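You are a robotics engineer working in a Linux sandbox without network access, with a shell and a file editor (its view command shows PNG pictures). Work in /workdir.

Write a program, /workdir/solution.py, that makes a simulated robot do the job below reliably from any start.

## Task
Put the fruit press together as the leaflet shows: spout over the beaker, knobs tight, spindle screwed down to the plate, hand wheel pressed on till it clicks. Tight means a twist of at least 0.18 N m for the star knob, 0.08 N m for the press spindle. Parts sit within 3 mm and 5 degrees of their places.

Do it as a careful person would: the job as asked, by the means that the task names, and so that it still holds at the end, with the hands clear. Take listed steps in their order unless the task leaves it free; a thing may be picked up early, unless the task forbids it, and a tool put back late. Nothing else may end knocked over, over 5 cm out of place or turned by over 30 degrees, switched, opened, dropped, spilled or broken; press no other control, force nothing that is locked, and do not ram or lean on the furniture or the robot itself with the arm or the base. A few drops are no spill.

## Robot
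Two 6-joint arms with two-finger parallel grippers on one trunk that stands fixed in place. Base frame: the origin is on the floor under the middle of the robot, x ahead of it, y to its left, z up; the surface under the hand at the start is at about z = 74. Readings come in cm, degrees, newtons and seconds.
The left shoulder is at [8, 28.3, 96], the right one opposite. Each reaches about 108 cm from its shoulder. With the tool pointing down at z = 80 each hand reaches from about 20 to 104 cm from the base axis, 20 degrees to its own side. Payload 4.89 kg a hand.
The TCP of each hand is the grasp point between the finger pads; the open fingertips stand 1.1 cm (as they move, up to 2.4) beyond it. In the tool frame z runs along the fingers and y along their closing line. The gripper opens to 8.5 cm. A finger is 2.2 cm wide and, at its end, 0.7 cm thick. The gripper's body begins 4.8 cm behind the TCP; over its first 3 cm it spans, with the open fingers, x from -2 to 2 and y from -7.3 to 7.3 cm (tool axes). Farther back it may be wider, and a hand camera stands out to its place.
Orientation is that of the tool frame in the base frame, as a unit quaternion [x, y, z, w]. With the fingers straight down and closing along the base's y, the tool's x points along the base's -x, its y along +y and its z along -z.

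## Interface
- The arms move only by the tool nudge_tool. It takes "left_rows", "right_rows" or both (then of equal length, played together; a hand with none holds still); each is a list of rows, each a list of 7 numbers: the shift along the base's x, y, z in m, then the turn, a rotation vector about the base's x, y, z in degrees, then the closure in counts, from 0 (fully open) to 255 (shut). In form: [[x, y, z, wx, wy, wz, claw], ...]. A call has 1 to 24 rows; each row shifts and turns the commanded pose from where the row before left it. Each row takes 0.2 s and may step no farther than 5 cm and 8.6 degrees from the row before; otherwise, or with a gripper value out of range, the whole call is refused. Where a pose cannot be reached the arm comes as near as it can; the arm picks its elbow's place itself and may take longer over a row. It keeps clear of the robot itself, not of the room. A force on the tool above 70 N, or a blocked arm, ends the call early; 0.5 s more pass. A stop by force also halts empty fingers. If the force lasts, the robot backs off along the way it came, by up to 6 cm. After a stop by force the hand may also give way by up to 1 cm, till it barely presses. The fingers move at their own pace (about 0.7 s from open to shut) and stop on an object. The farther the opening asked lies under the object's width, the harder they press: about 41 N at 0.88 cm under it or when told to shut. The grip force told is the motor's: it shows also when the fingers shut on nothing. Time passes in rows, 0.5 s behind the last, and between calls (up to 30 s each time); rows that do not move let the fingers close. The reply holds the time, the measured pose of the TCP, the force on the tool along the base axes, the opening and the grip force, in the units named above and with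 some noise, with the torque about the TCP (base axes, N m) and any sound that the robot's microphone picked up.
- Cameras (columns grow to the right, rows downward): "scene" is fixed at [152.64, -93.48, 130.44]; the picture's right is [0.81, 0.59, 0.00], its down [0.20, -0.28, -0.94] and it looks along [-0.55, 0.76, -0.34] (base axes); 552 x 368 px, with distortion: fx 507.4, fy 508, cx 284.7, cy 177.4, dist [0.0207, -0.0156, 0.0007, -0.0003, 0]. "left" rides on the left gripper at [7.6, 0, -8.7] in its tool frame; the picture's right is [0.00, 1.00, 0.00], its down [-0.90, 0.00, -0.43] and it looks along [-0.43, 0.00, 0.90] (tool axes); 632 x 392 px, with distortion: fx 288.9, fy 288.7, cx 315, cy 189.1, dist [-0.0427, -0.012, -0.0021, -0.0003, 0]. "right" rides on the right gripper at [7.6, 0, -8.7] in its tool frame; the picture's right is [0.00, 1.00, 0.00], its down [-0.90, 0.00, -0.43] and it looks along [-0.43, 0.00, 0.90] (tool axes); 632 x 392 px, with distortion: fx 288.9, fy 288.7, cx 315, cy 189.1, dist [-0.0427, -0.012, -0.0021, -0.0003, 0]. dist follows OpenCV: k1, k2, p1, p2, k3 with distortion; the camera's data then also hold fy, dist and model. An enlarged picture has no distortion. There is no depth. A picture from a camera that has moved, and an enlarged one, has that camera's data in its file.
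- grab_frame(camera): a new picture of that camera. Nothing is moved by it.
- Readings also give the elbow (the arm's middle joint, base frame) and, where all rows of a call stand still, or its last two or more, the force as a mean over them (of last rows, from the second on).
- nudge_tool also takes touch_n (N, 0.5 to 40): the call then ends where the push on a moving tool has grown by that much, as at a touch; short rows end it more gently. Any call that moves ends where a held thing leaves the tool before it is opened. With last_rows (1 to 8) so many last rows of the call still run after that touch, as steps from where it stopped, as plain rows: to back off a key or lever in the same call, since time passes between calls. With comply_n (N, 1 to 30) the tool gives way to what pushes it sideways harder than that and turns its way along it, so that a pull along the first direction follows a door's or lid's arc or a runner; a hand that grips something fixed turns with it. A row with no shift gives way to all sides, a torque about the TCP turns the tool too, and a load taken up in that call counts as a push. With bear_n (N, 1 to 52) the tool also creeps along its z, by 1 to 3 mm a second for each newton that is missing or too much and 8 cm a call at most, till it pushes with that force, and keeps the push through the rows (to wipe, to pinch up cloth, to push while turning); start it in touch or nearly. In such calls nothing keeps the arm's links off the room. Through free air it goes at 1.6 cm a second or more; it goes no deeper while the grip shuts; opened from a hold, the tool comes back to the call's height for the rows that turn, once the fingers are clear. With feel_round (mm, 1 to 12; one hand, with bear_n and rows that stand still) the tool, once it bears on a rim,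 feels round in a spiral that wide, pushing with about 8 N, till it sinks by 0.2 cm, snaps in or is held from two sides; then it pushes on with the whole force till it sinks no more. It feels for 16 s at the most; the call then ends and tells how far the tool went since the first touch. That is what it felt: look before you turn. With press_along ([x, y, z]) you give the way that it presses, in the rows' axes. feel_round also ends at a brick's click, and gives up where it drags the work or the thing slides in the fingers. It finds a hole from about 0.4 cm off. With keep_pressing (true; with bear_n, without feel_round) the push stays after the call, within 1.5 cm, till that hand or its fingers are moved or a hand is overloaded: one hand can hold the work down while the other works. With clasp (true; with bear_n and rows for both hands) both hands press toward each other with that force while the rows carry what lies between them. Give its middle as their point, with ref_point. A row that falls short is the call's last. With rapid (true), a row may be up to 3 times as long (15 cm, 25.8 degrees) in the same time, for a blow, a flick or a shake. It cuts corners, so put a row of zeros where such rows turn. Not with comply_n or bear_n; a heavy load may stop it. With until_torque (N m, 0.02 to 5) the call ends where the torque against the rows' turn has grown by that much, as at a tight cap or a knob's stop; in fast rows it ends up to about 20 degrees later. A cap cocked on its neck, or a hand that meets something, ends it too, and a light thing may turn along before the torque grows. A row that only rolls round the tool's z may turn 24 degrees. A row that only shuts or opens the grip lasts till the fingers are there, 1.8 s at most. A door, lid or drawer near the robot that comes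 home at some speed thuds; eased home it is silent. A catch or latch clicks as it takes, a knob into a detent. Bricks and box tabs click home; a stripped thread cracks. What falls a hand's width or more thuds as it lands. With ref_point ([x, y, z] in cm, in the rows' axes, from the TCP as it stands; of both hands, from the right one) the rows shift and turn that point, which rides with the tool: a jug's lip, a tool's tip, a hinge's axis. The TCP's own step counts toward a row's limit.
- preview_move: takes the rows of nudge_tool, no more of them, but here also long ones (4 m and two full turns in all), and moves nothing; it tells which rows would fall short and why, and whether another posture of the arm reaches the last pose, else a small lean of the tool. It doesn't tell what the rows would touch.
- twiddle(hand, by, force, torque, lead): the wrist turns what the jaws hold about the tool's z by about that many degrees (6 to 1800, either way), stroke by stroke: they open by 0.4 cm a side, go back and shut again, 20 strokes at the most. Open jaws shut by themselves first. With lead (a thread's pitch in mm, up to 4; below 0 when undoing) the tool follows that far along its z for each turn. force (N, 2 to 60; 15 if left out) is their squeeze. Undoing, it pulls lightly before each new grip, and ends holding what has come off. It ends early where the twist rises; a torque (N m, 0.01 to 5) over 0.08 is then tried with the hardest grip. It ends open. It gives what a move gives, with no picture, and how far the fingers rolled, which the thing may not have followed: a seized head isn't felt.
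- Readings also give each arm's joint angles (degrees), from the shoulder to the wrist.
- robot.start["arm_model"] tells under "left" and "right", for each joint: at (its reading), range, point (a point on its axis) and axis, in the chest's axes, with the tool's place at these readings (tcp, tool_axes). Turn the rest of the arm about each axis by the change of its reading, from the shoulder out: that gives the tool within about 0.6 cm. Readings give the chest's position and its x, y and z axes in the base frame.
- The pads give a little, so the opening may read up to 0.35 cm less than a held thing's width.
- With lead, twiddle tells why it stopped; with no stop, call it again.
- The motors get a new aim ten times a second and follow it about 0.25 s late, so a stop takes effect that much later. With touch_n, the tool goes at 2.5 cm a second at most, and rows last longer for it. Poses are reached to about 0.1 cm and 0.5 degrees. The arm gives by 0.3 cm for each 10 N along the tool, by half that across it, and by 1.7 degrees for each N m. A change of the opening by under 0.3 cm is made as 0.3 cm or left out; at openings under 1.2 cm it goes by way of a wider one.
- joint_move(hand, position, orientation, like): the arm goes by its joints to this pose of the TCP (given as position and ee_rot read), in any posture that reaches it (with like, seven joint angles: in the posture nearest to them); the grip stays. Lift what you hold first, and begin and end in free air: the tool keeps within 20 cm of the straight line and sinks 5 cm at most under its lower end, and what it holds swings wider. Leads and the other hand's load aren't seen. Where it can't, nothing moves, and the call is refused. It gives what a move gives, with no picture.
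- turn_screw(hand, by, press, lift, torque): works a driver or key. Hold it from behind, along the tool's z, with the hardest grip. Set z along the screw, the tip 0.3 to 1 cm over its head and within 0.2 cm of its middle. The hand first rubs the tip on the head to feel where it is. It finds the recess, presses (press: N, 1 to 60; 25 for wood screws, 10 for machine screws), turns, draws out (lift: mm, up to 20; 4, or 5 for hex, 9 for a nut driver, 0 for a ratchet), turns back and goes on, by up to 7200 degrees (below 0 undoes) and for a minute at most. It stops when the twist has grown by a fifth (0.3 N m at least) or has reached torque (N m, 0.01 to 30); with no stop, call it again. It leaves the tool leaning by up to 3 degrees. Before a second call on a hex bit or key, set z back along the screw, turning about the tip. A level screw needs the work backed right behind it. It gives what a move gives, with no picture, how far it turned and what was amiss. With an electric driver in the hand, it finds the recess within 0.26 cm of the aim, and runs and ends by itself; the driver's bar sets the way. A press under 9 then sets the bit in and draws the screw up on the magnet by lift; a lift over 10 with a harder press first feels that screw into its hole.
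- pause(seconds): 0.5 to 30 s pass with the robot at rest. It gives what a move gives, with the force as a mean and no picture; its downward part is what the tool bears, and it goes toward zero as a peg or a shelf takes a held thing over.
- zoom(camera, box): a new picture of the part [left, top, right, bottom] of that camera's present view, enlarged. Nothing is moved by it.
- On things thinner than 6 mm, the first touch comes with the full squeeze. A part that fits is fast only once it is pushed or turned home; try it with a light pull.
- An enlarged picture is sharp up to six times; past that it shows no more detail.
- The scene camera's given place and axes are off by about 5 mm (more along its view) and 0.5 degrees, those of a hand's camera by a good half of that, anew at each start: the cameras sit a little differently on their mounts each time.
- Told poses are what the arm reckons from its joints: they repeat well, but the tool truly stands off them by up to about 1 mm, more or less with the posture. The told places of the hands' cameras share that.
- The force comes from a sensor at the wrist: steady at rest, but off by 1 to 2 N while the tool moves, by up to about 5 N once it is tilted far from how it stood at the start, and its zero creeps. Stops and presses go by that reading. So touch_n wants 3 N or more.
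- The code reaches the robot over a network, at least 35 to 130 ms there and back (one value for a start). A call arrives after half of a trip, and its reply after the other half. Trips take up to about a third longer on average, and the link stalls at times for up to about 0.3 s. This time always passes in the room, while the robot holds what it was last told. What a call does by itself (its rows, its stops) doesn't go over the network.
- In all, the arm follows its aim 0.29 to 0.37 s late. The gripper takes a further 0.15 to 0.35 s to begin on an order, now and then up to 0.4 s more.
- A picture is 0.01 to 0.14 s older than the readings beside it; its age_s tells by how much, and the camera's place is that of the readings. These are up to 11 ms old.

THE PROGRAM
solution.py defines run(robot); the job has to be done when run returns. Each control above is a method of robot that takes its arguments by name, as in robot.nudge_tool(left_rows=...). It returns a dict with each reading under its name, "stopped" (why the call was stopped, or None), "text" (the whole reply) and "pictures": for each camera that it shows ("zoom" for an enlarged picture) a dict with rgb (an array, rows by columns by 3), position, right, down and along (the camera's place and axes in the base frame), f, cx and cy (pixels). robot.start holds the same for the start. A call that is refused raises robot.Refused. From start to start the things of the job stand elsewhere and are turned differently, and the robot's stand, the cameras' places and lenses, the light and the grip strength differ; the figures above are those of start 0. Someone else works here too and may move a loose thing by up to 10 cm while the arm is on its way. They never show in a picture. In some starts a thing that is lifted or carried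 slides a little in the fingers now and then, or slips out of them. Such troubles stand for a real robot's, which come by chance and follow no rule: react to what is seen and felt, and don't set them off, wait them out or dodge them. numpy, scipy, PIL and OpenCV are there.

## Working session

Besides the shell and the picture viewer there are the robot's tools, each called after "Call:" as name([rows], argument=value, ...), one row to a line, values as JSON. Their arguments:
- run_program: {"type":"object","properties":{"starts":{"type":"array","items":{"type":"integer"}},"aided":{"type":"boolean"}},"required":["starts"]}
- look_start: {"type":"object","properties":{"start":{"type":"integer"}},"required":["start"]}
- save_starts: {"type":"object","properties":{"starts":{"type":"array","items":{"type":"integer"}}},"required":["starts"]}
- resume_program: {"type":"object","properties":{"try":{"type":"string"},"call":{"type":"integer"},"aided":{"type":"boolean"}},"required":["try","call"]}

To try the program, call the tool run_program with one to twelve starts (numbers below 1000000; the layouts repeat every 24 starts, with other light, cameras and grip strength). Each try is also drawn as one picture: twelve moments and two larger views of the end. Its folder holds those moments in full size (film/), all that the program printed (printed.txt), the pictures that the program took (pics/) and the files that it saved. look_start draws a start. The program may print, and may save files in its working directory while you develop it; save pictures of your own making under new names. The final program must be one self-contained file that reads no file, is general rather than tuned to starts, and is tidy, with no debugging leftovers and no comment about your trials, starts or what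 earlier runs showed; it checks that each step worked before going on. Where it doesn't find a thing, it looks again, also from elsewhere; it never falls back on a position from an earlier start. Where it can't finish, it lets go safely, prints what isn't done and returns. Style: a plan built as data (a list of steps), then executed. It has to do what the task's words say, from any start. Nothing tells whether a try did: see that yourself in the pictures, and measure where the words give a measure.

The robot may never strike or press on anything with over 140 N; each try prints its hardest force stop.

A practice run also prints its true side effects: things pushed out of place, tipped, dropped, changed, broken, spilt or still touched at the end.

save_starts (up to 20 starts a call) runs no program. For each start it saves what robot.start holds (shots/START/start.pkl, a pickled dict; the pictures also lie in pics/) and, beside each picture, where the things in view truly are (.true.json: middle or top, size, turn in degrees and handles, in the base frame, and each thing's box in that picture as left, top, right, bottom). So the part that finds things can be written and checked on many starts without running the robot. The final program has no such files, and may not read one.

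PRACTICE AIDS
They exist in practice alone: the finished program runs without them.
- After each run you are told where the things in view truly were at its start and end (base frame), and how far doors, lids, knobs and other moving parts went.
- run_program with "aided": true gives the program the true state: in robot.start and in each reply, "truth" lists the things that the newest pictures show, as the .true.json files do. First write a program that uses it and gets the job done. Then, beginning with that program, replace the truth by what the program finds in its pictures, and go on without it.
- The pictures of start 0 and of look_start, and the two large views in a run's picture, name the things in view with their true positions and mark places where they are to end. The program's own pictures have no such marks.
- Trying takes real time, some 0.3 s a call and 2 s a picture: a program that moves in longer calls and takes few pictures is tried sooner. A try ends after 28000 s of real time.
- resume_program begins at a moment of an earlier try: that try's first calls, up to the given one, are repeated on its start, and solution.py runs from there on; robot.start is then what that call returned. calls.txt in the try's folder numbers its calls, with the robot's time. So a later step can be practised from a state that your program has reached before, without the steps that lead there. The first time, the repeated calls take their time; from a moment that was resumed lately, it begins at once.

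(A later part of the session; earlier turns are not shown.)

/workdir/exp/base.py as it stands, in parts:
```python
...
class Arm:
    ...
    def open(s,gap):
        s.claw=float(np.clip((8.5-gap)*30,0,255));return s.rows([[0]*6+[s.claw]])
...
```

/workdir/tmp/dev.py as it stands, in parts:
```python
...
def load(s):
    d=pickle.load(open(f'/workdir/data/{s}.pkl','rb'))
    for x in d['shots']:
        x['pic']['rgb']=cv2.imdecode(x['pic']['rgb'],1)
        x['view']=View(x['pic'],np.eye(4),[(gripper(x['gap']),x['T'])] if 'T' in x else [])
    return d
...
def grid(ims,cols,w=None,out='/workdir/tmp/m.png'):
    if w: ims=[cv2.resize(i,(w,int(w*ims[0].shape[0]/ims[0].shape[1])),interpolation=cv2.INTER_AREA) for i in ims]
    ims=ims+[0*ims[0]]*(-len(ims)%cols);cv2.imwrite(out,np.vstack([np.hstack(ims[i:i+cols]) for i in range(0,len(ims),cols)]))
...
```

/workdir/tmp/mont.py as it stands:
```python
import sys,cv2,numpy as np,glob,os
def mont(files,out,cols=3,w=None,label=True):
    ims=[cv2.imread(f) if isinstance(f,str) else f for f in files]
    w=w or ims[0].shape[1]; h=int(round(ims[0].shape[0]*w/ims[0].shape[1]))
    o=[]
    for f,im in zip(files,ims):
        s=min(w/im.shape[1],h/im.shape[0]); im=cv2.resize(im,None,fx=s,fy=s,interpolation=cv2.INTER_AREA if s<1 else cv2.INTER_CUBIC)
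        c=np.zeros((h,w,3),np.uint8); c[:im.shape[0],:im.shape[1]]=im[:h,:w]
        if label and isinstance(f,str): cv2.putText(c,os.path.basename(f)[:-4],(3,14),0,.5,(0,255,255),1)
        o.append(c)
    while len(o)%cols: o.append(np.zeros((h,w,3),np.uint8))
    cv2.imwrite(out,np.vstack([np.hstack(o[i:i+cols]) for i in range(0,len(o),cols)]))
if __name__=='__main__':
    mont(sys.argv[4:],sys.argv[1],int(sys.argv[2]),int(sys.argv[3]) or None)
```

```bash
cd /workdir; cat src/40_arm.py src/45_hand.py; cat exp/collect.py
```

```text
# ---------------------------------------------------------------- the arms' build

SHOULDER = np.array([6.0, 42.0, 96.0])
UPPER_ARM, FOREARM, WRIST_ASIDE, WRIST_LINK, TOOL_LENGTH = 42.5, 39.2, 13.4, 10.0, 24.2
JOINT_LOW, JOINT_HIGH = np.array([(-60, 100), (-60, 105), (14, 155), (-60, 265), (10, 170), (-170, 170)], float).T
DOWN = np.diag([-1.0, 1.0, -1.0, 1.0])
CAMERA = shift(7.6, 0, -8.7) @ turn(Y, -25.55) @ turn(Z, 90)


def mirrored(poses, side):
    """The poses as the left arm has them, for side 1 (left) or -1 (right), and back."""
    mirror = np.diag([1.0, side, 1.0, 1.0])
    return mirror @ poses @ mirror


def joints_for(poses, side):
    """The joint angles for a stack of tool poses; NaN where the arm falls short."""
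    poses = mirrored(poses, side)
    x, y, z = (poses[:, :3, 3] - TOOL_LENGTH * poses[:, :3, 2] - SHOULDER).T
    out = np.sqrt(np.maximum(x * x + y * y - WRIST_ASIDE ** 2, 1))
    heading = np.arctan2(y, x) + np.arctan2(WRIST_ASIDE, out)
    wrist = Rotation.from_rotvec(-heading[:, None] * Z).as_matrix() @ (poses @ DOWN)[:, :3, :3]
    nod, roll = np.arctan2(wrist[:, 0, 2], wrist[:, 2, 2]), np.arctan2(wrist[:, 1, 0], wrist[:, 1, 1])
    sway = np.arccos(np.clip(wrist[:, 1, 2], -1, 1))
    out, z = out - WRIST_LINK * np.cos(nod), z + WRIST_LINK * np.sin(nod)
    elbow = np.arccos(np.clip((out ** 2 + z ** 2 - UPPER_ARM ** 2 - FOREARM ** 2) / (2 * UPPER_ARM * FOREARM), -1, 1))
    lift = np.arctan2(out, z) - np.arctan2(FOREARM * np.sin(elbow), UPPER_ARM + FOREARM * np.cos(elbow))
    joints = np.degrees(np.stack([-heading, lift, elbow, lift + elbow - nod, sway, roll], 1))
    joints[((joints < JOINT_LOW) | (joints > JOINT_HIGH)).any(1)] = np.nan
    return joints


def arm_at(joints, side):
    """For a stack of joint angles: the tool poses, and the centres and radii of balls that cover the links."""
    swivel, lift, elbow, bend, sway, roll = np.radians(joints).T

    def link(length, angle):
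        return length * np.stack([np.sin(angle), 0 * angle, np.cos(angle)], 1)

    nod = lift + elbow - bend
    heading = Rotation.from_rotvec(-swivel[:, None] * Z).as_matrix()
    hand = Rotation.from_euler("YXZ", np.stack([nod, sway - np.pi / 2, roll], 1)).as_matrix() @ DOWN[:3, :3]
    crook = link(UPPER_ARM, lift)
    cuff = crook + link(FOREARM, lift + elbow)
    aside = -WRIST_ASIDE * Y
    wrist = cuff + aside + link(WRIST_LINK, nod + np.pi / 2)
    stretches = [(crook / 2 + aside, crook + aside, 5.6, 6), (crook + 1.25 * aside, crook, 6.2, 4), (crook, cuff, 4.4, 14),
                 (cuff + 3 * Y, cuff + 1.1 * aside, 4.8, 6), (1.3 * (cuff + aside) - 0.3 * wrist, wrist, 4.8, 5),
                 (wrist - 2.5 * hand[:, :, 2], wrist + 9 * hand[:, :, 2], 4.6, 4)]
    centres = np.concatenate([np.linspace(a, b, count, axis=1) for a, b, _, count in stretches], 1)
    radii = np.concatenate([np.full(count, radius) for _, _, radius, count in stretches])
    poses = np.tile(np.eye(4), (len(joints), 1, 1))
    poses[:, :3, :3] = heading @ hand
    poses[:, :3, 3] = SHOULDER + np.einsum("nij,nj->ni", heading, wrist + TOOL_LENGTH * hand[:, :, 2])
    return mirrored(poses, side), (SHOULDER + centres @ heading.transpose(0, 2, 1)) * [1, side, 1], radii


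def hand_balls(gap):
    """Balls that cover a hand, in the tool frame: x, y, z, radius and the room each would like round it."""
    face, tip = gap / 2, fingertip(gap)
    finger = [(x, face + y, tip - z, 0.12, 0.4) for x in (-1, 0, 1) for y in (0.1, 0.6) for z in (0.1, 0.8, 1.7, 2.7, 3.7)]
    finger += [(x, face + 1.1, tip - z, 0.45, 0.4) for x in (-0.6, 0.6) for z in (1.3, 2.3, 3.3)]
    finger += [(x, face + y, tip - z, 1.1, 0.6) for x in (-1, 1) for y, z in ((1.4, 4.7), (2.8, 5.2))]
    finger += [(0, y, -6.8, 2.3, 1) for y in (0.9, 3.1, 5.2)]
    body = [(0, 0, z, 4.4, 1.5) for z in (-10.5, -13)] + [(4.5, 0, -13, 3, 1.5), (8.3, 0, -10.2, 3.5, 1.5)]
    return np.concatenate([finger, np.multiply(finger, [1, -1, 1, 1, 1]), body])


def gripper(gap):
    """A hand as it hides things in pictures, in the tool frame."""
    finger = Shape([Box((-1.2, 1.2), (0, 0.7), (-3.8, 0.05)), Box((-1.2, 1.2), (0.5, 1.6), (-5, -0.6)),
                    Box((-2, 2), (0.1, 4.5), (-9, -4.1))])
    pose = shift(0, gap / 2, fingertip(gap))
    return Shape([Box((-2, 2), (-4, 4), (-8, -6.5)), Tube(4.2, -28, -7.5), Box((4, 11), (-2.6, 2.6), (-14, -9.6))],
                 members=[(finger, pose), (finger, turn(Z, 180) @ pose)])


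def carried(poses, points):
    """Where points of the tool frame lie for each of a stack of tool poses."""
    return points @ poses[:, :3, :3].transpose(0, 2, 1) + poses[:, None, :3, 3]

# ---------------------------------------------------------------- moving a hand

WIDE_OPEN = 8.5
ROW_SHIFT, ROW_TURN, ROW_ROLL, ROWS_A_CALL = 4.0, 8.0, 23.5, 24
NO_LOAD = np.zeros((0, 5))


class Trouble(Exception):
    """Something did not go as it should."""


def clearance(points, obstacles):
    """How far each point is from the nearest of the (shape, pose) obstacles, up to 12 cm."""
    distance = np.full(len(points), 12.0)
    for shape, pose in obstacles:
        local = apply(inv(pose), points)
        near = np.flatnonzero(np.einsum("ij,ij->i", local, local) < (shape.extent + 12) ** 2)
        distance[near] = np.minimum(distance[near], shape.distance(local[near]))
    return distance


def room(joints, side, balls, obstacles, extra=0.0):
    """For each set of joint angles, the least share of the room that a ball would like; below 0 it touches."""
    poses, links, radii = arm_at(joints, side)
    points = np.concatenate([carried(poses, balls[:, :3]), links], 1)
    free = clearance(points.reshape(-1, 3), obstacles).reshape(points.shape[:2]) - np.r_[balls[:, 3], radii]
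    return np.min(free / (np.r_[balls[:, 4], np.full(len(radii), 2.5)] + extra), axis=1, initial=1)


def raised(pose, side, height):
    """Joint angles that have the tool this high over a pose, drawn in as far as the reach needs."""
    inward = unit((SHOULDER * [1, side, 1] - place_of(pose)) * [1, 1, 0])
    rise = max(0.0, height - pose[2, 3]) * Z
    joints = joints_for(np.array([shift(*(rise + pull * inward)) @ pose for pull in np.arange(30)]), side)
    return joints[np.argmax(np.isfinite(joints[:, 0]))]


def stages(nodes, side):
    """Joint angles, half a row apart, on the way through the nodes."""
    way = [nodes[0][None]]
    for start, end in zip(nodes, nodes[1:]):
        poses = arm_at(np.linspace(start, end, 9), side)[0]
        moves = [difference(a, b) for a, b in zip(poses, poses[1:])]
        rows = int(np.ceil(8 * max(max(norm(d) / ROW_SHIFT, norm(w) / ROW_TURN) for d, w in moves) - 1e-3))
        way.append(np.linspace(start, end, 2 * rows + 1)[1:])
    return np.concatenate(way)


class Hand:
    """One arm with its gripper and camera, and what it read last."""

    def __init__(self, robot, name, side):
        self.robot, self.name, self.side = robot, name, side
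        self.read(robot.start)
        self.asked = self.gap
        self.mount = np.eye(4)
        self.lens = View(robot.grab_frame(camera=name)["pictures"][name])

    def read(self, reply):
        """Takes over a reply's readings and tells why it stopped, if it did."""
        self.pose = shift(*reply[self.name + "_position"])
        self.pose[:3, :3] = Rotation.from_quat(reply[self.name + "_ee_rot"]).as_matrix()
        self.joints = np.delete(reply[self.name + "_joint angles"], 2)
        self.gap = reply[self.name + "_finger_gap"]
        self.force = np.array(reply.get(self.name + "_mean force", reply[self.name + "_wrist_force"]))
        self.torque = np.array(reply[self.name + "_ft_torque"])
        self.heard = str(reply.get("heard") or "")
        return reply["stopped"]

    def rows(self, moves):
        claw = float(np.clip((WIDE_OPEN - self.asked) * 30, 0, 255))
        return {self.name + "_rows": [[*map(float, np.r_[np.divide(d, 100), w]), claw] for d, w in moves]}

    def play(self, moves, **options):
        """Plays (shift, turn) rows and tells why they stopped, if they did."""
        for first in range(0, len(moves), ROWS_A_CALL):
            stopped = self.read(self.robot.nudge_tool(**self.rows(moves[first:first + ROWS_A_CALL]), **options))
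            if stopped:
                return stopped
        return None

    def rest(self, rows=2, **options):
        return self.play([(0 * Z, 0 * Z)] * rows, **options)

    def open_to(self, gap):
        self.asked = min(gap, WIDE_OPEN)
        return self.rest(1)

    def straight(self, goal, pace=1.0, **options):
        """Moves on a straight line, by pace cm a row."""
        way, rotation = difference(self.pose, goal)
        count = max(1, int(np.ceil(max(norm(way) / pace, norm(rotation) / 4))))
        return self.play([(way / count, rotation / count)] * count, **options)

    def routes(self, goal, obstacles, load):
        """Ways to the goal that touch nothing, as tool poses a row apart, the best first."""
        balls = np.concatenate([hand_balls(max(self.gap, self.asked)), load])
        start, end = self.joints, joints_for(goal[None], self.side)[0]
        drawn_in = raised(shift(50, 30 * self.side, 0) @ DOWN, self.side, TABLE + 46)
        choices = [[start, end]] if norm(place_of(goal) - place_of(self.pose)) < 12 else []
        for height in TABLE + np.array([15, 21, 27, 33, 41, 50]):
            up, over = raised(self.pose, self.side, height), raised(goal, self.side, height)
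            choices += [[start, up, over, end]] + [[start, up, drawn_in, over, end]] * (height in TABLE + np.array([21, 33]))
        found = []
        for nodes in choices:
            if np.isfinite(end).all():
                joints = stages([node for node in nodes if np.isfinite(node).all()], self.side)
                share = room(joints, self.side, balls, obstacles, extra=2.5)
                if share.min() > min(0, share[0] - 0.03, share[-1] - 0.03):
                    found.append((len(joints) + 40 * ((1 - share) ** 2).sum(), joints))
        return [arm_at(joints[::2], self.side)[0] for _, joints in sorted(found, key=lambda route: route[0])]

    def travel(self, goal, obstacles, load=NO_LOAD):
        """Goes to the goal through free air and comes to rest there."""
        for poses in self.routes(goal, obstacles, load):
            poses = [self.pose, *poses[1:-1], goal]
            sparse = poses[:-1:len(poses) // (ROWS_A_CALL - 1) + 1] + [goal]
            preview = self.robot.preview_move(**self.rows([difference(a, b) for a, b in zip(sparse, sparse[1:])]))
            if "every row is in reach" not in preview["text"]:
                continue
            stopped = self.play([difference(a, b) for a, b in zip(poses, poses[1:] + [goal])])
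            way, rotation = difference(self.pose, goal)
            if stopped or norm(way) > 1 or norm(rotation) > 3:
                raise Trouble(f"the {self.name} hand did not arrive ({stopped or 'it fell short'})")
            return
        raise Trouble(f"the {self.name} hand has no free way")

    def solid(self):
        """The arm and hand as an obstacle."""
        _, links, radii = arm_at(self.joints[None], self.side)
        arm = Balls(apply(inv(self.pose), links[0]), radii)
        return Shape([arm], members=[(gripper(self.gap), np.eye(4))]), self.pose

    def picture(self, point=None, radius=0.0):
        """A view of all that the camera sees, or an enlarged one of a ball round the point."""
        box = np.r_[0, 0, self.lens.size]
        if point is not None:
            self.lens.pose = self.pose @ CAMERA
            box = self.lens.frame(point, radius)
        reply = self.robot.zoom(camera=self.name, box=[int(edge) for edge in box])
        return View(reply["pictures"]["zoom"], self.mount, [(gripper(self.gap), self.pose)])

LOOKOUT = shift(7.6, 0, -8.7) @ turn(Y, -15)
ROOM = Shape([Box((-99, 200), (-99, 99), (0, TABLE)), Box((-99, 200), (62, 99), (0, 104)), Box((-99, 200), (-99, -62), (0, 104)),
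              Box((-20, 22), (-25, 25), (0, 104))])

def gazing(point, distance, bearing, slant, roll):
    return shift(*point) @ turn(Z, bearing) @ turn(Y, slant) @ turn(Z, roll) @ shift(0, 0, distance) @ DOWN @ inv(LOOKOUT)

import pickle,time
np.set_printoptions(precision=2,suppress=True,linewidth=200)
LOG=open('log.txt','w')
def log(*a): print(*a,file=LOG,flush=True)
NAMES={'fruit press foot':'foot','juice beaker':'beaker','juice pan':'pan','press basket':'basket','pressing plate':'plate','cross beam':'beam','star knob':'knob','press spindle':'spindle','hand wheel':'wheel','fruit press leaflet':'leaflet','press beam board':'wide board','press basket board':'narrow board'}
class Spy:
    def __init__(s,robot): s.r=robot;s.start=robot.start;s.truth={};s.note(robot.start)
    def note(s,r):
        for t in r.get('truth') or []:
            if t['name'] in NAMES and not any(k[0]==t['name'] and norm(np.subtract(k[1],t['centre']))<1 for k in s.truth): s.truth[(t['name'],tuple(t['centre']))]=t
    def __getattr__(s,n):
        def f(**k):
            r=getattr(s.r,n)(**k);s.note(r);s.last=r
            if n=='preview_move' and 'every row is in reach' not in r['text']: log('PREVIEW',r['text'][:700])
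            if n=='nudge_tool':
                ex=[l for l in r['text'].split('\n') if not any(l.startswith(w) for w in ['left_','right_','chest','clock','left joints','right joints'])]
                if ex: log('NUDGE',ex,r['left_joint angles'],r['right_joint angles'])
            return r
        return f
def run(robot):
    t0=time.time()
    robot=Spy(robot);shots=[]
    hands=[Hand(robot,'left',1),Hand(robot,'right',-1)]
    def snap(h,tag,*a):
        h.picture(*a);shots.append(dict(tag=tag,cam=h.name,pic=robot.last['pictures']['zoom'],T=h.pose,gap=h.gap,q=h.joints,other=(hands[h is hands[0]].pose,hands[h is hands[0]].joints)))
    def things():
        out=[]
        for t in robot.truth.values():
            n=NAMES[t['name']];p=shift(*t['centre'][:2],t['foot_top_z'][0])@turn(Z,t['yaw'])@shift(0,{'foot':3.3,'pan':1.6}.get(n,0),0)
            out.append((n,p,t))
        return out
    def obs(h): return [(ROOM,np.eye(4)),hands[h is hands[0]].solid()]+[(SHAPES[n],p) for n,p,_ in things()]
    for h in hands: h.straight(put_at(h.pose,np.r_[place_of(h.pose)[:2],118]),4)
    for h in hands:
        h.travel(mirrored(shift(68,44,132)@turn(X,-8)@turn(Z,-90)@DOWN@shift(-7.6,0,8.7),h.side),obs(h))
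    for h in hands:
        for k,p in enumerate([shift(68,44,132)@turn(X,-8)@turn(Z,-90),shift(68,2,132)@turn(X,8)@turn(Z,90)]):
            h.travel(mirrored(p@DOWN@shift(-7.6,0,8.7),h.side),obs(h))
            snap(h,f'survey{k}')
            for x in (47,90): snap(h,f'tile{k}',np.array([x,23*h.side,TABLE]),24)
        h.travel(mirrored(gazing([75,0,88],58,125,56,180),h.side),obs(h));snap(h,'watch')
    r=robot.zoom(camera='scene',box=[0,0,552,368]);shots.append(dict(tag='scene',cam='scene',pic=r['pictures']['zoom']))
    def look(h,point,radius,count,tag,distance):
        combos=list(itertools.product(range(0,360,30),(12,25,38),range(0,360,45)))
        poses=np.array([gazing(point,distance,*c) for c in combos]);J=joints_for(poses,h.side);ok=np.isfinite(J[:,0]);poses,J=poses[ok],J[ok]
        share=room(J,h.side,hand_balls(WIDE_OPEN),obs(h),2.5)
        eyes=carried(poses,place_of(CAMERA)[None])[:,0];ways=unit(eyes-point)
        tall=Shape(members=[(SHAPES[n],p) for n,p,_ in things() if n in('leaflet','foot','basket') and n!=tag])
        cost=np.where(share>0.3,30*(1-share),np.inf)+60*tall.blocks(np.tile(point,(len(eyes),1)),eyes)
        for k in range(count):
            i=np.argmin(cost+np.abs(J-h.joints).max(1)/8)
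            for _ in range(8):
                try: h.travel(poses[i],obs(h));break
                except Trouble as e:
                    log('TROUBLE',e,J[i],h.joints);cost[i]=np.inf;i=np.argmin(cost+np.abs(J-h.joints).max(1)/8)
            snap(h,tag,point,radius);log(tag,h.name,robot.last.get('clock'),J[i],ways[i],share[i].round(2))
            cost=cost+60*np.exp(-(norm(ways-ways[i],axis=1)/0.55)**2)
            if count>2: cost=cost+60*np.exp(-((J[:,5]-J[i,5])/80)**2)
    foot=[p for n,p,_ in things() if n=='foot'][0]
    for h in hands:
        look(h,apply(foot,np.array([0,-2,4])),14,5,'foot',34)
        for n,p,t in things():
            if n in ('foot','leaflet') or 'board' in n or np.sign(p[1,3])!=h.side: continue
            look(h,np.array(t['centre'])+np.random.uniform(-1,1,3)*[1,1,0],11 if n in('beam','pan') else 8,2,n,28)
        h.travel(mirrored(gazing([75,0,88],58,125,56,180),h.side),obs(h))
    for s in shots: s['pic']=dict(s['pic'],rgb=cv2.imencode('.png',s['pic']['rgb'])[1])
    pickle.dump(dict(shots=shots,truth=list(robot.truth.values())),open('data.pkl','wb'))
    print('real',time.time()-t0,t0)
```

```bash
cd /workdir; cat tmp/dev.py tmp/sett.py tmp/show.py tmp/spot.py tmp/cal.py; ls runs | tail -20; python -c "
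import json
t=json.load(open('shots/4/pics/'+[f for f in __import__('os').listdir('shots/4/pics') if 'scene' in f and 'true' in f][0]))
print(json.dumps(t)[:3500])"
```

```text
import glob,pickle,sys,time,json,os
sys.path.insert(0,'/workdir/tmp')
from mont import mont
exec(''.join(open(f).read() for f in sorted(glob.glob('/workdir/src/*.py'))))
np.set_printoptions(precision=3,suppress=True,linewidth=200)
NAMES={'foot':'fruit press foot','beaker':'juice beaker','pan':'juice pan','basket':'press basket','plate':'pressing plate','beam':'cross beam','knob':'star knob','spindle':'press spindle','wheel':'hand wheel'}
def draw(view,items,sc=1,im=None):
    im=cv2.resize(np.clip(view.rgb,0,255).astype(np.uint8)[...,::-1],None,fx=sc,fy=sc,interpolation=cv2.INTER_CUBIC).copy()
    for shape,pose in items:
        t=Trace(view,shape,pose,0.1,[i for i in items if i[1] is not pose])
        px,_=view.project(apply(pose,t.points));h=t.hits(pose)
        for p,k in zip(px,h):
            cv2.circle(im,tuple(int(v) for v in np.round(((p+.5)*sc-.5)*16)),20,(0,255,0) if k>.5 else (255,0,255),-1,cv2.LINE_AA,4)
    return im
def desc(p): return f"{place_of(p)} yaw {yaw_of(p):.2f} tilt {tilt_of(p):.2f}"
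def dims(shape,obs,reach=0.15):
    """obs: list of (view,pose). per wall: dr, dlow, dhigh"""
    for i,w in enumerate(shape.walls):
        A=[];b=[];W=[]
        for v,pose in obs:
            t=Trace(v,shape,pose,reach);m=t.walls==w
            if not m.any(): continue
            e0=t.errors(pose);P=t.points.copy()
            near=np.argmin(norm(P[:,None,:2]-w.points[None,:,:2],axis=2),1)
            t.points=P+0.01*w.normals[near];dr=(t.errors(pose)-e0)/0.01
            t.points=P+0.01*Z;dz=(t.errors(pose)-e0)/0.01
            top=P[:,2]>(w.low+w.high)/2
            A.append(np.c_[dr,dz*~top,dz*top][m]);b.append(e0[m]);W.append(t.strength[m])
        if not A: continue
        A=np.concatenate(A);b=np.concatenate(b);W=np.concatenate(W);x=np.zeros(3)
        for s in [.1,.06,.04,.03,.03]:
            ww=np.sqrt(W)/(1+((b+A@x)/s)**2);H=(A*ww[:,None]).T@(A*ww[:,None])+.02*np.eye(3);x=-np.linalg.solve(H,(A*ww[:,None]).T@(b*ww))
        print('   wall',i,'n',len(b),'dr %.3f low %.3f high %.3f'%(x[0],w.low+x[1],w.high+x[2]),'sd',0.03*np.sqrt(np.diag(inv(H))),'med',np.median(abs(b+A@x)).round(3))
def load(s):
    d=pickle.load(open(f'/workdir/data/{s}.pkl','rb'))
    for x in d['shots']:
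        x['pic']['rgb']=cv2.imdecode(x['pic']['rgb'],1)
        x['view']=View(x['pic'],np.eye(4),[(gripper(x['gap']),x['T'])] if 'T' in x else [])
    return d
def rect(v,pose,xs,ys,sc,g=5):
    gx,gy=np.meshgrid(np.arange(xs[0],xs[1],1/sc),np.arange(ys[1],ys[0],-1/sc))
    P=apply(pose,np.stack([gx,gy,0*gx],-1));px=v.project(P)[0];im=(np.clip(v.sample(px),0,255)*v.shows(px,0)[...,None]).astype(np.uint8)[...,::-1].copy()
    for x in range(int(np.ceil(xs[0]/g))*g,int(xs[1]),g):
        for y in range(int(np.ceil(ys[0]/g))*g,int(ys[1]),g):
            c=(int((x-xs[0])*sc),int((ys[1]-y)*sc));cv2.drawMarker(im,c,(0,255,0),0,7)
            if g>=10: cv2.putText(im,f'{x},{y}',c,0,.3,(0,255,255),1)
    return im
def grid(ims,cols,w=None,out='/workdir/tmp/m.png'):
    if w: ims=[cv2.resize(i,(w,int(w*ims[0].shape[0]/ims[0].shape[1])),interpolation=cv2.INTER_AREA) for i in ims]
    ims=ims+[0*ims[0]]*(-len(ims)%cols);cv2.imwrite(out,np.vstack([np.hstack(ims[i:i+cols]) for i in range(0,len(ims),cols)]))
STARTS=sorted(int(os.path.basename(f)[:-4]) for f in glob.glob('/workdir/data/[0-9]*.pkl'))
KIND={v:k for k,v in NAMES.items()};KIND.update({'fruit press leaflet':'leaflet','press beam board':'wide board','press basket board':'narrow board'})
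def true_things(d):
    out=[]
    for t in d['truth']:
        n=KIND[t['name']];out.append((n,shift(*t['centre'][:2],t['foot_top_z'][0])@turn(Z,t['yaw'])@shift(0,{'foot':3.3,'pan':1.6}.get(n,0),0),t))
    return out
from dev import *
from multiprocessing import Pool
cv2.setNumThreads(1)
M=pickle.load(open('/workdir/data/mounts.pkl','rb'))
only=sys.argv[1:]
def one(s):
    d=load(s);TT=true_things(d);out=[]
    sh=[x for x in d['shots'] if x['tag'] in KINDS and x['tag']!='foot']
    for a,b in zip(sh[::2],sh[1::2]):
        n=a['tag']
        if only and n not in only: continue
        views=[a['view'],b['view']]
        for v in views: v.pose=v.told@M[s,a['cam']][0]
        _,p,t=min([q for q in TT if q[0]==n],key=lambda q:norm(views[0].project(np.array(q[2]['centre']))[0]-views[0].size/2))
        t0=time.time();scr=[(SHAPES[k],q) for k,q,_ in TT if k in('foot','leaflet')]
        ch=Chart(views,t['centre'],14,scr)
        c=ch.spots(n,3)+(ch.spots('standing spindle',3) if n=='spindle' else [])
        c=[q for q in c if norm(place_of(q[0])[:2]-t['centre'][:2])<5]
        sp,sc0=max(c,key=lambda q:q[1]);pose,sc=settle(views,KINDS[n],sp,scr)
        P=apply(pose,SHAPES[n].corners);C=SHAPES[n].corners;mid=apply(pose,(C.min(0)+C.max(0))/2)
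        out.append(dict(s=s,n=n,pose=pose,sc=sc,sc0=sc0,err=mid-t['centre'],dt=tilt_of(pose)-t['tilt'],t=time.time()-t0,truth=t,idx=[i for i,x in enumerate(d['shots']) if x is a or x is b]))
    return out
if __name__=='__main__':
    R=sum(Pool(2).map(one,STARTS),[])
    if not only: pickle.dump(R,open('/workdir/data/fits.pkl','wb'))
    for n in KINDS:
        r=[x for x in R if x['n']==n]
        if not r: continue
        E=np.array([x['err'] for x in r]);print(n,'t %.1f'%np.mean([x['t'] for x in r]),'spot',np.percentile([x['sc0'] for x in r],[0,50]).round(2),'score',np.percentile([x['sc'] for x in r],[0,50]).round(2),'err med',np.median(E,0).round(2),np.median(abs(E),0).round(2))
        for x in r:
            dy=wrap(yaw_of(x['pose'])-x['truth']['yaw'],180 if n=='beam' else 360) if n in('pan','beam') else 0
            if norm(x['err'])>.3 or abs(x['dt'])>2.5 or abs(dy)>2: print('   ',x['s'],x['err'].round(2),'tilt',x['truth']['tilt'],round(x['dt'],1),'yaw',round(dy,1),'sc',round(x['sc'],2))
from dev import *
M=pickle.load(open('/workdir/data/mounts.pkl','rb'));R=pickle.load(open('/workdir/data/fits.pkl','rb'))
ims=[]
for a in sys.argv[1:]:
    n,s=a.split(':');s=int(s);d=load(s)
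    r=max([x for x in R if x['n']==n and x['s']==s],key=lambda x:abs(x['dt']))
    for i in r['idx']:
        x=d['shots'][i];v=x['view'];v.pose=v.told@M[s,x['cam']][0]
        px=v.project(apply(r['pose'],SHAPES[n].corners))[0];c=(px.min(0)+px.max(0))/2;h=(px.max(0)-px.min(0)).max()*.62;sc=int(np.ceil(150/h))
        im=draw(v,[(SHAPES[n],r['pose'])],sc);ims.append(cv2.resize(cv2.getRectSubPix(im,(int(2*h*sc),)*2,tuple(c*sc)),(300,300),interpolation=cv2.INTER_AREA));cv2.putText(ims[-1],a,(3,14),0,.5,(0,255,255))
grid(ims,6)
from dev import *
import collections
res=collections.defaultdict(list)
for s in STARTS:
    d=load(s);t0=time.time();TT=true_things(d)
    views=[x['view'] for x in d['shots'] if x['tag'].startswith('tile')]
    ch=Chart(views,(70,0),52);scr=[]
    for n in MARKS:
        if n=='wide board': ch=Chart(views,(70,0),52,scr)
        f=ch.spots(n,5);tt=[(p,t) for k,p,t in TT if k==n.replace('standing ','') and (k!='spindle' or (t['tilt']<5)==('standing' in n))]
        if n in('leaflet','foot'): scr.append((SHAPES[n],f[0][0]))
        ok=[any(norm((place_of(p)-place_of(q))[:2])<(3.5 if n=='spindle' else 2) for q,_ in tt) for p,_ in f]
        good=[sc for (p,sc),o in zip(f,ok) if o][:len(tt)];bad=[sc for (p,sc),o in zip(f,ok) if not o]
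        res[n].append(f"{s}:{'+'.join('%.0f'%(100*g) for g in good) or ('MISS' if tt else '-')}/{100*max(bad):.0f}"+(f"y{wrap(yaw_of(f[0][0])-yaw_of(tt[0][0]),MARKS[n][0].stop):.0f}" if len(MARKS[n][0])>1 else ''))
print(time.time()-t0)
for n,r in res.items(): print(n,' '.join(r))
from dev import *
out={}
for s in STARTS:
    d=load(s);T=[p for n,p,_ in true_things(d) if n=='foot'][0]
    for cam in ('left','right'):
        views=[x['view'] for x in d['shots'] if x['tag']=='foot' and x['cam']==cam]
        t0=time.time();m,p,sc=calibrate(views,SHAPES['foot'],stepped(T,np.array([.6,-.6,0,0,0,4])))
        out[s,cam]=(m,p)
        print(s,cam[0],np.round(np.r_[place_of(m),rotation_of(m)],2),np.round(np.concatenate(difference(T,p))[[0,1,2,5]],2),round(sc,2),round(time.time()-t0,1))
pickle.dump(out,open('/workdir/data/mounts.pkl','wb'))
008_start9
009_start9
010_start9
011_start9
012_start9
013_start10
013_start4
013_start9
014_start0
014_start10
014_start11
014_start13
014_start14
014_start17
014_start19
014_start2
014_start20
014_start21
014_start22
014_start23
{"time_s": 0.0, "things": [{"name": "fruit press foot", "centre": [73.0, 1.0, 82.2], "size": [21.0, 20.6, 16.4], "yaw": 90.0, "tilt": 0, "foot_top_z": [74.0, 90.4], "box": [203, 143, 315, 263]}, {"name": "juice beaker", "centre": [85.9, 35.7, 76.5], "size": [5.0, 5.0, 3.4], "yaw": -95.0, "tilt": 0, "foot_top_z": [74.8, 78.2], "box": [411, 181, 436, 205]}, {"name": "juice pan", "centre": [67.1, -19.9, 76.1], "size": [13.2, 16.4, 2.7], "yaw": 84.0, "tilt": 0, "foot_top_z": [74.8, 77.5], "box": [114, 223, 190, 274]}, {"name": "press basket", "centre": [82.7, -27.1, 78.3], "size": [10.8, 10.8, 7.0], "yaw": -176.0, "tilt": 0, "foot_top_z": [74.8, 81.8], "box": [122, 263, 203, 348]}, {"name": "pressing plate", "centre":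 [68.5, 20.5, 76.4], "size": [9.1, 9.1, 3.2], "yaw": 90.0, "tilt": 0, "foot_top_z": [74.8, 78.0], "box": [300, 179, 339, 202]}, {"name": "cross beam", "centre": [60.2, 26.0, 76.3], "size": [20.0, 3.0, 1.4], "yaw": 90.0, "tilt": 0, "foot_top_z": [75.6, 77.0], "box": [276, 156, 343, 186]}, {"name": "star knob", "centre": [79.8, 14.0, 75.4], "size": [3.5, 3.5, 2.1], "yaw": -12.0, "tilt": 44, "foot_top_z": [73.1, 77.6], "box": [328, 210, 344, 227]}, {"name": "star knob", "centre": [91.3, 29.3, 75.7], "size": [3.5, 3.5, 2.1], "yaw": -91.0, "tilt": 90, "foot_top_z": [73.5, 77.8], "box": [421, 206, 436, 223]}, {"name": "press spindle", "centre": [79.2, 23.6, 76.0], "size": [3.0, 3.0, 8.1], "yaw": 159.0, "tilt": 81, "foot_top_z": [73.3, 78.8], "box": [349, 195, 380, 209]}, {"name": "hand wheel", "centre": [68.5, 31.8, 76.2], "size": [8.0, 8.0, 2.8], "yaw": 90.0, "tilt": 0, "foot_top_z": [74.8, 77.6], "box": [335, 167, 368, 186]}, {"name": "fruit press leaflet", "centre": [43.8, 2.8, 87.3], "size": [42.0, 19.3, 26.5], "yaw": 94.0, "tilt": 0, "foot_top_z": [74.0, 100.5], "box": [80, 58, 283, 229]}, {"name": "press basket board", "centre": [73.4, -20.6, 74.4], "size": [15.0, 31.0, 0.8], "yaw": 84.0, "tilt": 0, "foot_top_z": [74.0, 74.8], "box": [100, 241, 259, 354]}, {"name": "press beam board", "centre": [73.0, 26.0, 75.6], "size": [22.0, 31.0, 3.2], "yaw": 90.0, "tilt": 0, "foot_top_z": [74.0, 77.2], "box": [270, 164, 435, 240]}, {"name": "kitchen scale tare button", "centre": [59.4, 69.5, 91.9], "handles": [[59.4, 69.5, 92.1]], "moves": "slides", "axis": [0.0, 0.0, -1.0], "now": -0.0, "shut_open": [0.0, 0.2]}, {"name": "tub of oat flakes", "centre": [39.0, 73.0, 96.0], "size": [10.0, 9.8, 12.0], "yaw": -90.0, "tilt": 0, "foot_top_z": [90.0, 102.0], "box": [354, 30, 388, 75]}]}
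```

View /workdir/start0/pics/000_scene.png

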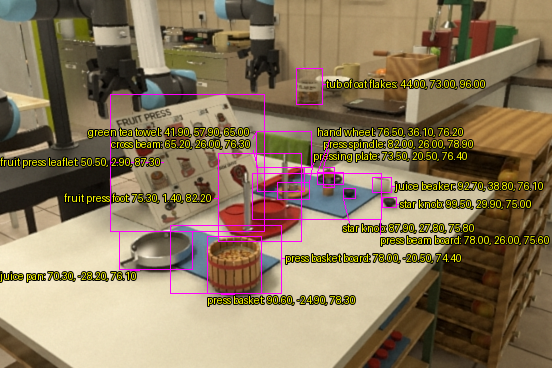

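```bash
cd /workdir; ls runs/011_start9 runs/011_start9/film; cat exp/base.py; cat tmp/dims.py | head -70; python - <<'E'
import pickle
for r in ['008','009','010','011']:
    try:
        s=pickle.load(open(f'/workdir/runs/{r}_start9/shots.pkl','rb'))
        print(r,len(s),[(x.get('tag'),x.get('cam')) for x in s], s[0].keys())
    except Exception as e: print(r,e)
E
```

```text
runs/011_start9:
calls.txt
film
film.png
log.txt
pics
printed.txt
s00_set_knob.png
s01_pre_spindle.png
s02_held_spindle.png
s03_hov_spindle.png
s04_hovf_spindle.png
s05_set_spindle.png
s06_pre_wheel.png
s07_held_wheel.png
s08_hov_wheel.png
s09_hovf_wheel.png
s10_set_wheel.png
shots.pkl
solution.py

runs/011_start9/film:
00_135s.png
01_159s.png
02_177s.png
03_218s.png
04_227s.png
05_249s.png
06_268s.png
07_325s.png
08_391s.png
09_400s.png
10_408s.png
11_414s.png
import numpy as np, cv2, pickle, time, json, sys
from scipy.spatial.transform import Rotation as Ro
np.set_printoptions(precision=2,suppress=True,linewidth=200)
LOG=open('log.txt','w')
def log(*a): print(*a,file=LOG,flush=True)
def rot(axis,deg):
    a=np.array(axis,float); return Ro.from_rotvec(a/np.linalg.norm(a)*np.radians(deg)).as_matrix()
X,Y,Z=np.eye(3)
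DOWN=np.diag([-1.,1,-1])
def pose(p,R=np.eye(3)):
    T=np.eye(4);T[:3,:3]=R;T[:3,3]=p;return T
def tool(p,yaw=0,tilt=0):
    return pose(p,rot(Z,yaw)@rot(Y,-tilt)@DOWN)
SHOTS=[]
class Arm:
    def __init__(s,robot,side):
        s.robot=robot;s.side=side;s.read(robot.start if side+'_position' in robot.start else robot.pause(seconds=0.5));s.claw=255 if s.grip>5 else max(0,(8.5-s.gap)*30)
    def read(s,r):
        h=s.side;s.r=r
        s.T=pose(r[h+'_position'],Ro.from_quat(r[h+'_ee_rot']).as_matrix());s.gap=r[h+'_finger_gap'];s.F=np.array(r[h+'_wrist_force']);s.M=np.array(r[h+'_ft_torque']);s.grip=r[h+'_grip_force'];s.q=r[h+'_joint angles']
        return r
    def say(s,tag=''):
        r=s.r
        ex=[l for l in r['text'].split('\n') if not any(l.startswith(w) for w in ['left_','right_','chest','clock','left joints','right joints'])]
        log(tag,'t',r['clock'],s.T[:3,3],'gap',s.gap,'grip',s.grip,'F',s.F,'M',s.M,'q7',s.q[6],(r['stopped'] or '')[:75],[e[:400] for e in ex if not e.startswith('stopped in')])
    def rows(s,rows,**k):
        for i in range(0,len(rows),24):
            r=s.read(s.robot.nudge_tool(**{s.side+'_rows':[[float(v) for v in w] for w in rows[i:i+24]]},**k))
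            if r['stopped']: break
        return r
    def go(s,*Ts,step=3.5,turn=8,still=0,**k):
        rows=[];A=s.T
        for B in Ts:
            d=B[:3,3]-A[:3,3];w=Ro.from_matrix(B[:3,:3]@A[:3,:3].T).as_rotvec(degrees=True)
            n=max(1,int(np.ceil(max(np.linalg.norm(d)/step,np.linalg.norm(w)/turn))))
            rows+=[[*(d/n/100),*(w/n),s.claw]]*n;A=B
        rows+=[[0]*6+[s.claw]]*still
        return s.rows(rows,**k)
    def by(s,d,**k):
        return s.go(pose(d)@s.T,**k)
    def open(s,gap):
        s.claw=float(np.clip((8.5-gap)*30,0,255));return s.rows([[0]*6+[s.claw]])
    def snap(s,tag,at=None,rad=None,cam=None):
        cam=cam or s.side
        if at is None:
            r=s.robot.grab_frame(camera=cam);p=r['pictures'][cam]
        else:
            if cam=='scene':
                c=s.robot.start['pictures'].get('scene') or s.robot.grab_frame(camera='scene')['pictures']['scene'];s.robot.start['pictures']['scene']=c
                q=np.array([c['right'],c['down'],c['along']])@(np.array(at)-c['position']);f,cx,cy,W,H=c['f'],c['cx'],c['cy'],552,368
            else:
                C=s.T@CAM;q=C[:3,:3].T@(np.array(at)-C[:3,3]);f,cx,cy,W,H=288.9,315,189.1,632,392
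            u=cx+f*q[0]/q[2];v=cy+f*q[1]/q[2];e=f*rad/q[2]
            r=s.robot.zoom(camera=cam,box=[int(max(0,u-e)),int(max(0,v-e)),int(min(W,u+e)),int(min(H,v+e))]);p=r['pictures']['zoom']
        SHOTS.append(dict(tag=tag,cam=cam,pic=p,T=s.T.copy(),q=s.q,gap=s.gap,truth=r.get('truth')))
        cv2.imwrite(f's{len(SHOTS)-1:02d}_{tag}.png',p['rgb'][...,::-1])
        pickle.dump(SHOTS,open('shots.pkl','wb'))
        return r
CAM=pose([7.6,0,-8.7],np.array([[0,1,0],[-0.9024,0,-0.4309],[-0.4309,0,0.9024]]).T)
def things(r,name): return [t for t in r['truth'] if t['name']==name]
def view(at,dist,yaw,tilt=0):
    R=tool([0,0,0],yaw,tilt);C=R@CAM
    return pose(np.array(at)-dist*C[:3,2]-C[:3,3])@R
def tip(g): return np.sqrt(5.75**2-(g/2-.55)**2)-3.3
def tr(robot,*names):
    r=robot.grab_frame(camera='scene')
    for t in r['truth']:
        if any(t['name'].endswith(n) for n in names): log('    TRUE',t['name'],t['centre'],t['yaw'],t['tilt'],t['foot_top_z'],{k:v for k,v in t.items() if k not in('name','centre','yaw','tilt','foot_top_z','size')})
def up(T,z): return pose([0,0,z-T[2,3]])@T
def pick(A,p,yaw,w,name,high=100):
    T=tool([p[0],p[1],p[2]+tip(w)],yaw);A.claw=max(0,(8.5-w-2)*30)
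    A.go(up(A.T,high),up(T,high),pose([0,0,6])@T);A.snap('pre_'+name,p,7);A.go(T,step=1.5);A.open(0);A.say('grip '+name)
    A.go(pose([0,0,3])@T,step=1,still=3);A.say('lift');tr(A.robot,name);A.snap('held_'+name,A.T[:3,3]-[0,0,3],6)
def put(A,p,yaw,w,name,high=100,rel=True):
    T=tool([p[0],p[1],p[2]+tip(w)],yaw)
    A.go(up(A.T,high),up(T,high),pose([0,0,4])@T,still=2);A.say('hover');A.snap('hov_'+name,A.T[:3,3]-[0,0,5],7);A.snap('hovf_'+name);tr(A.robot,name)
    A.go(pose([0,0,-.6])@T,step=.3,touch_n=5);A.say('touch');log('  dz',A.T[2,3]-T[2,3]);tr(A.robot,name,'foot')
    if rel:
        A.open(w+1.2);A.say('open');A.go(up(A.T,high));tr(A.robot,name,'foot');A.snap('set_'+name,p,8)
FOOT=pose([62.35,-.38,74],rot(Z,-81.9))
def ft(x,y,z): return (FOOT@[x,y,z,1])[:3]
def roll(A,deg,dz=0,gap=None,rate=23.5,**k):
    """clockwise from above by deg"""
    rows=[]
    if gap is not None: A.claw=(8.5-gap)*30;rows=[[0]*6+[A.claw]]
    n=int(np.ceil(abs(deg)/rate))
    return A.rows(rows+[[0,0,dz/n/100,0,0,-deg/n,A.claw]]*n,**k)
from dev import *
import scipy.sparse as sp, scipy.sparse.linalg as spl
M=pickle.load(open('/workdir/data/mounts.pkl','rb'));R=pickle.load(open('/workdir/data/fits.pkl','rb'))
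obs=[];poses={};mounts={};st={}
for s in STARTS:
    d=load(s)
    for i,x in enumerate(d['shots']):
        if x['tag']=='foot': obs.append((x['view'],(s,x['cam']),(s,i),'foot',(s,x['cam'])));poses[s,x['cam']]=shift(*place_of(M[s,x['cam']][1])[:2],74)@turn(Z,yaw_of(M[s,x['cam']][1]));mounts[s,x['cam']]=np.concatenate(difference(np.eye(4),M[s,x['cam']][0]))
    for k,r in enumerate(R):
        if r['s']!=s or abs(r['dt'])>8: continue
        if r['truth']['tilt']==0: poses[k]=shift(*place_of(r['pose'])[:2],r['truth']['foot_top_z'][0])@turn(Z,yaw_of(r['pose']))
        else: poses[k]=r['pose']
        for i in r['idx']: obs.append((d['shots'][i]['view'],(s,d['shots'][i]['cam']),(s,i),r['n'],k))
idx={};sig=[];acc={}
def col(k,s):
    if k not in idx: idx[k]=len(sig);sig.append(s)
    return idx[k]
for o in obs: st[o[2]]=np.zeros(6)
def setv(v,c,s,dm=np.zeros(6),ds=np.zeros(6)):
    m=mounts[c]+dm;v.pose=stepped(v.told,st[s]+ds)@shift(*m[:3])@turn(m[3:])
for reach in (.3,.25,.2,.15,.12,.1,.1,.08,.08):
    rows=[];hit={}
    for v,c,s,n,k in obs:
        shape,pose=SHAPES[n],poses[k];setv(v,c,s);t=Trace(v,shape,pose,reach);e=t.errors(pose);J={};h=t.hits(pose)
        for i,d in enumerate(np.eye(6)*1e-3):
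            setv(v,c,s,dm=d);J[col(('m',c,i),.25)]=(t.errors(pose)-e)/1e-3
            setv(v,c,s,ds=d);J[col(('s',s,i),.05)]=(t.errors(pose)-e)/1e-3
        setv(v,c,s)
        for i in ((0,1,5) if tilt_of(pose)<.01 else range(6)): J[col(('p',k,i),3)]=(t.errors(stepped(pose,np.eye(6)[i]*1e-3))-e)/1e-3
        P=t.points.copy()
        for i,w in enumerate(shape.walls):
            m=t.walls==w
            if not m.any(): continue
            near=np.argmin(norm(P[:,None,:2]-w.points[None,:,:2],axis=2),1)
            def dd(d):
                t.points=P+1e-3*d;return (t.errors(pose)-e)/1e-3*m
            top=P[:,2]>(w.low+w.high)/2;hit.setdefault((n,i),[[],[]]);hit[n,i][0]+=list(h[m&~top]);hit[n,i][1]+=list(h[m&top])
            J[col(('w',n,i,0),.2)]=dd(w.normals[near]);J[col(('w',n,i,1),.2)]=dd(Z)*~top;J[col(('w',n,i,2),.2)]=dd(Z)*top
            if norm(w.points.mean(0))>1:
                J[col(('w',n,i,3),.2)]=dd(X);J[col(('w',n,i,4),.2)]=dd(Y)
        rows.append((J,e,t.strength))
    H=np.diag(1/np.array(sig)**2);g=np.zeros(len(sig))
    for k,i in idx.items(): g[i]=H[i,i]*(mounts[k[1]][k[2]] if k[0]=='m' else st[k[1]][k[2]] if k[0]=='s' else acc.get(k,0) if k[0]=='w' else 0)
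    for J,e,s in rows:
        w=np.sqrt(s)/(1+(e/(reach/2))**2)/(1.0*reach);A=np.array(list(J.values())).T*w[:,None];I=list(J)
        H[np.ix_(I,I)]+=A.T@A;g[I]+=A.T@(e*w)
    x=-spl.spsolve(sp.csc_matrix(H),g)
    for k,i in idx.items():
        if k[0]=='m': mounts[k[1]][k[2]]+=x[i]
        elif k[0]=='s': st[k[1]][k[2]]+=x[i]
        elif k[0]=='p': poses[k[1]]=stepped(poses[k[1]],np.eye(6)[k[2]]*x[i])
        else:
            w=SHAPES[k[1]].walls[k[2]];acc[k]=acc.get(k,0)+x[i]
            if k[3]==0: w.points=w.points+x[i]*w.normals
            elif k[3]==1: w.low+=x[i]
            elif k[3]==2: w.high+=x[i]
            else: w.points=w.points+x[i]*np.eye(3)[k[3]-3]
print('mount mean',np.mean(list(mounts.values()),0),'sd',np.std(list(mounts.values()),0),'station sd',np.std(list(st.values()),0))
for n,shape in SHAPES.items():
    for i,w in enumerate(shape.walls):
        if (n,i) in hit: c=w.points.mean(0);print(n,i,'r %.2f (dr %.2f) low %.2f high %.2f'%(norm(w.points-c,axis=1).max(),acc.get(('w',n,i,0),0),w.low,w.high),np.round([acc.get(('w',n,i,j),0) for j in (3,4)],2) if norm(c)>1 else '',[round(float(np.mean(h)),2) for h in hit[n,i] if h])
008 29 [('pre_beaker', 'right'), ('held_beaker', 'right'), ('hov_beaker', 'right'), ('hovf_beaker', 'right'), ('set_beaker', 'right'), ('pre_pan', 'left'), ('held_pan', 'left'), ('hov_pan', 'left'), ('hovf_pan', 'left'), ('set_pan', 'left'), ('pre_basket', 'left'), ('held_basket', 'left'), ('hov_basket', 'left'), ('hovf_basket', 'left'), ('set_basket', 'left'), ('pre_plate', 'right'), ('held_plate', 'right'), ('hov_plate', 'right'), ('hovf_plate', 'right'), ('set_plate', 'right'), ('pre_beam', 'right'), ('held_beam', 'right'), ('hov_beam', 'right'), ('hovf_beam', 'right'), ('set_beam', 'right'), ('pre_knob', 'right'), ('held_knob',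 'right'), ('hov_knob', 'right'), ('hovf_knob', 'right')] dict_keys(['tag', 'cam', 'pic', 'T', 'q', 'gap', 'truth'])
009 29 [('pre_beaker', 'right'), ('held_beaker', 'right'), ('hov_beaker', 'right'), ('hovf_beaker', 'right'), ('set_beaker', 'right'), ('pre_pan', 'left'), ('held_pan', 'left'), ('hov_pan', 'left'), ('hovf_pan', 'left'), ('set_pan', 'left'), ('pre_basket', 'left'), ('held_basket', 'left'), ('hov_basket', 'left'), ('hovf_basket', 'left'), ('set_basket', 'left'), ('pre_plate', 'right'), ('held_plate', 'right'), ('hov_plate', 'right'), ('hovf_plate', 'right'), ('set_plate', 'right'), ('pre_beam', 'right'), ('held_beam', 'right'), ('hov_beam', 'right'), ('hovf_beam', 'right'), ('set_beam', 'right'), ('pre_knob', 'right'), ('held_knob', 'right'), ('hov_knob', 'right'), ('hovf_knob', 'right')] dict_keys(['tag', 'cam', 'pic', 'T', 'q', 'gap', 'truth'])
010 10 [('set_knob', 'right'), ('pre_knob', 'right'), ('held_knob', 'right'), ('hov_knob', 'right'), ('hovf_knob', 'right'), ('set_knob', 'right'), ('pre_spindle', 'right'), ('held_spindle', 'right'), ('hov_spindle', 'right'), ('hovf_spindle', 'right')] dict_keys(['tag', 'cam', 'pic', 'T', 'q', 'gap', 'truth'])
011 11 [('set_knob', 'right'), ('pre_spindle', 'right'), ('held_spindle', 'right'), ('hov_spindle', 'right'), ('hovf_spindle', 'right'), ('set_spindle', 'right'), ('pre_wheel', 'right'), ('held_wheel', 'right'), ('hov_wheel', 'right'), ('hovf_wheel', 'right'), ('set_wheel', 'right')] dict_keys(['tag', 'cam', 'pic', 'T', 'q', 'gap', 'truth'])
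```

```bash
cd /workdir; python - <<'E'
import sys; sys.path.insert(0,'tmp')
from dev import *
ims=[]
for r in ['009','011']:
    for x in pickle.load(open(f'/workdir/runs/{r}_start9/shots.pkl','rb')):
        if x['tag'].startswith('hov_') or x['tag'].startswith('set_'):
            im=cv2.resize(x['pic']['rgb'][...,::-1],(320,320),interpolation=cv2.INTER_AREA).copy();cv2.putText(im,x['tag'],(3,14),0,.5,(0,255,255));ims.append(im)
grid(ims,4)
E
```

```text
(no output)
```

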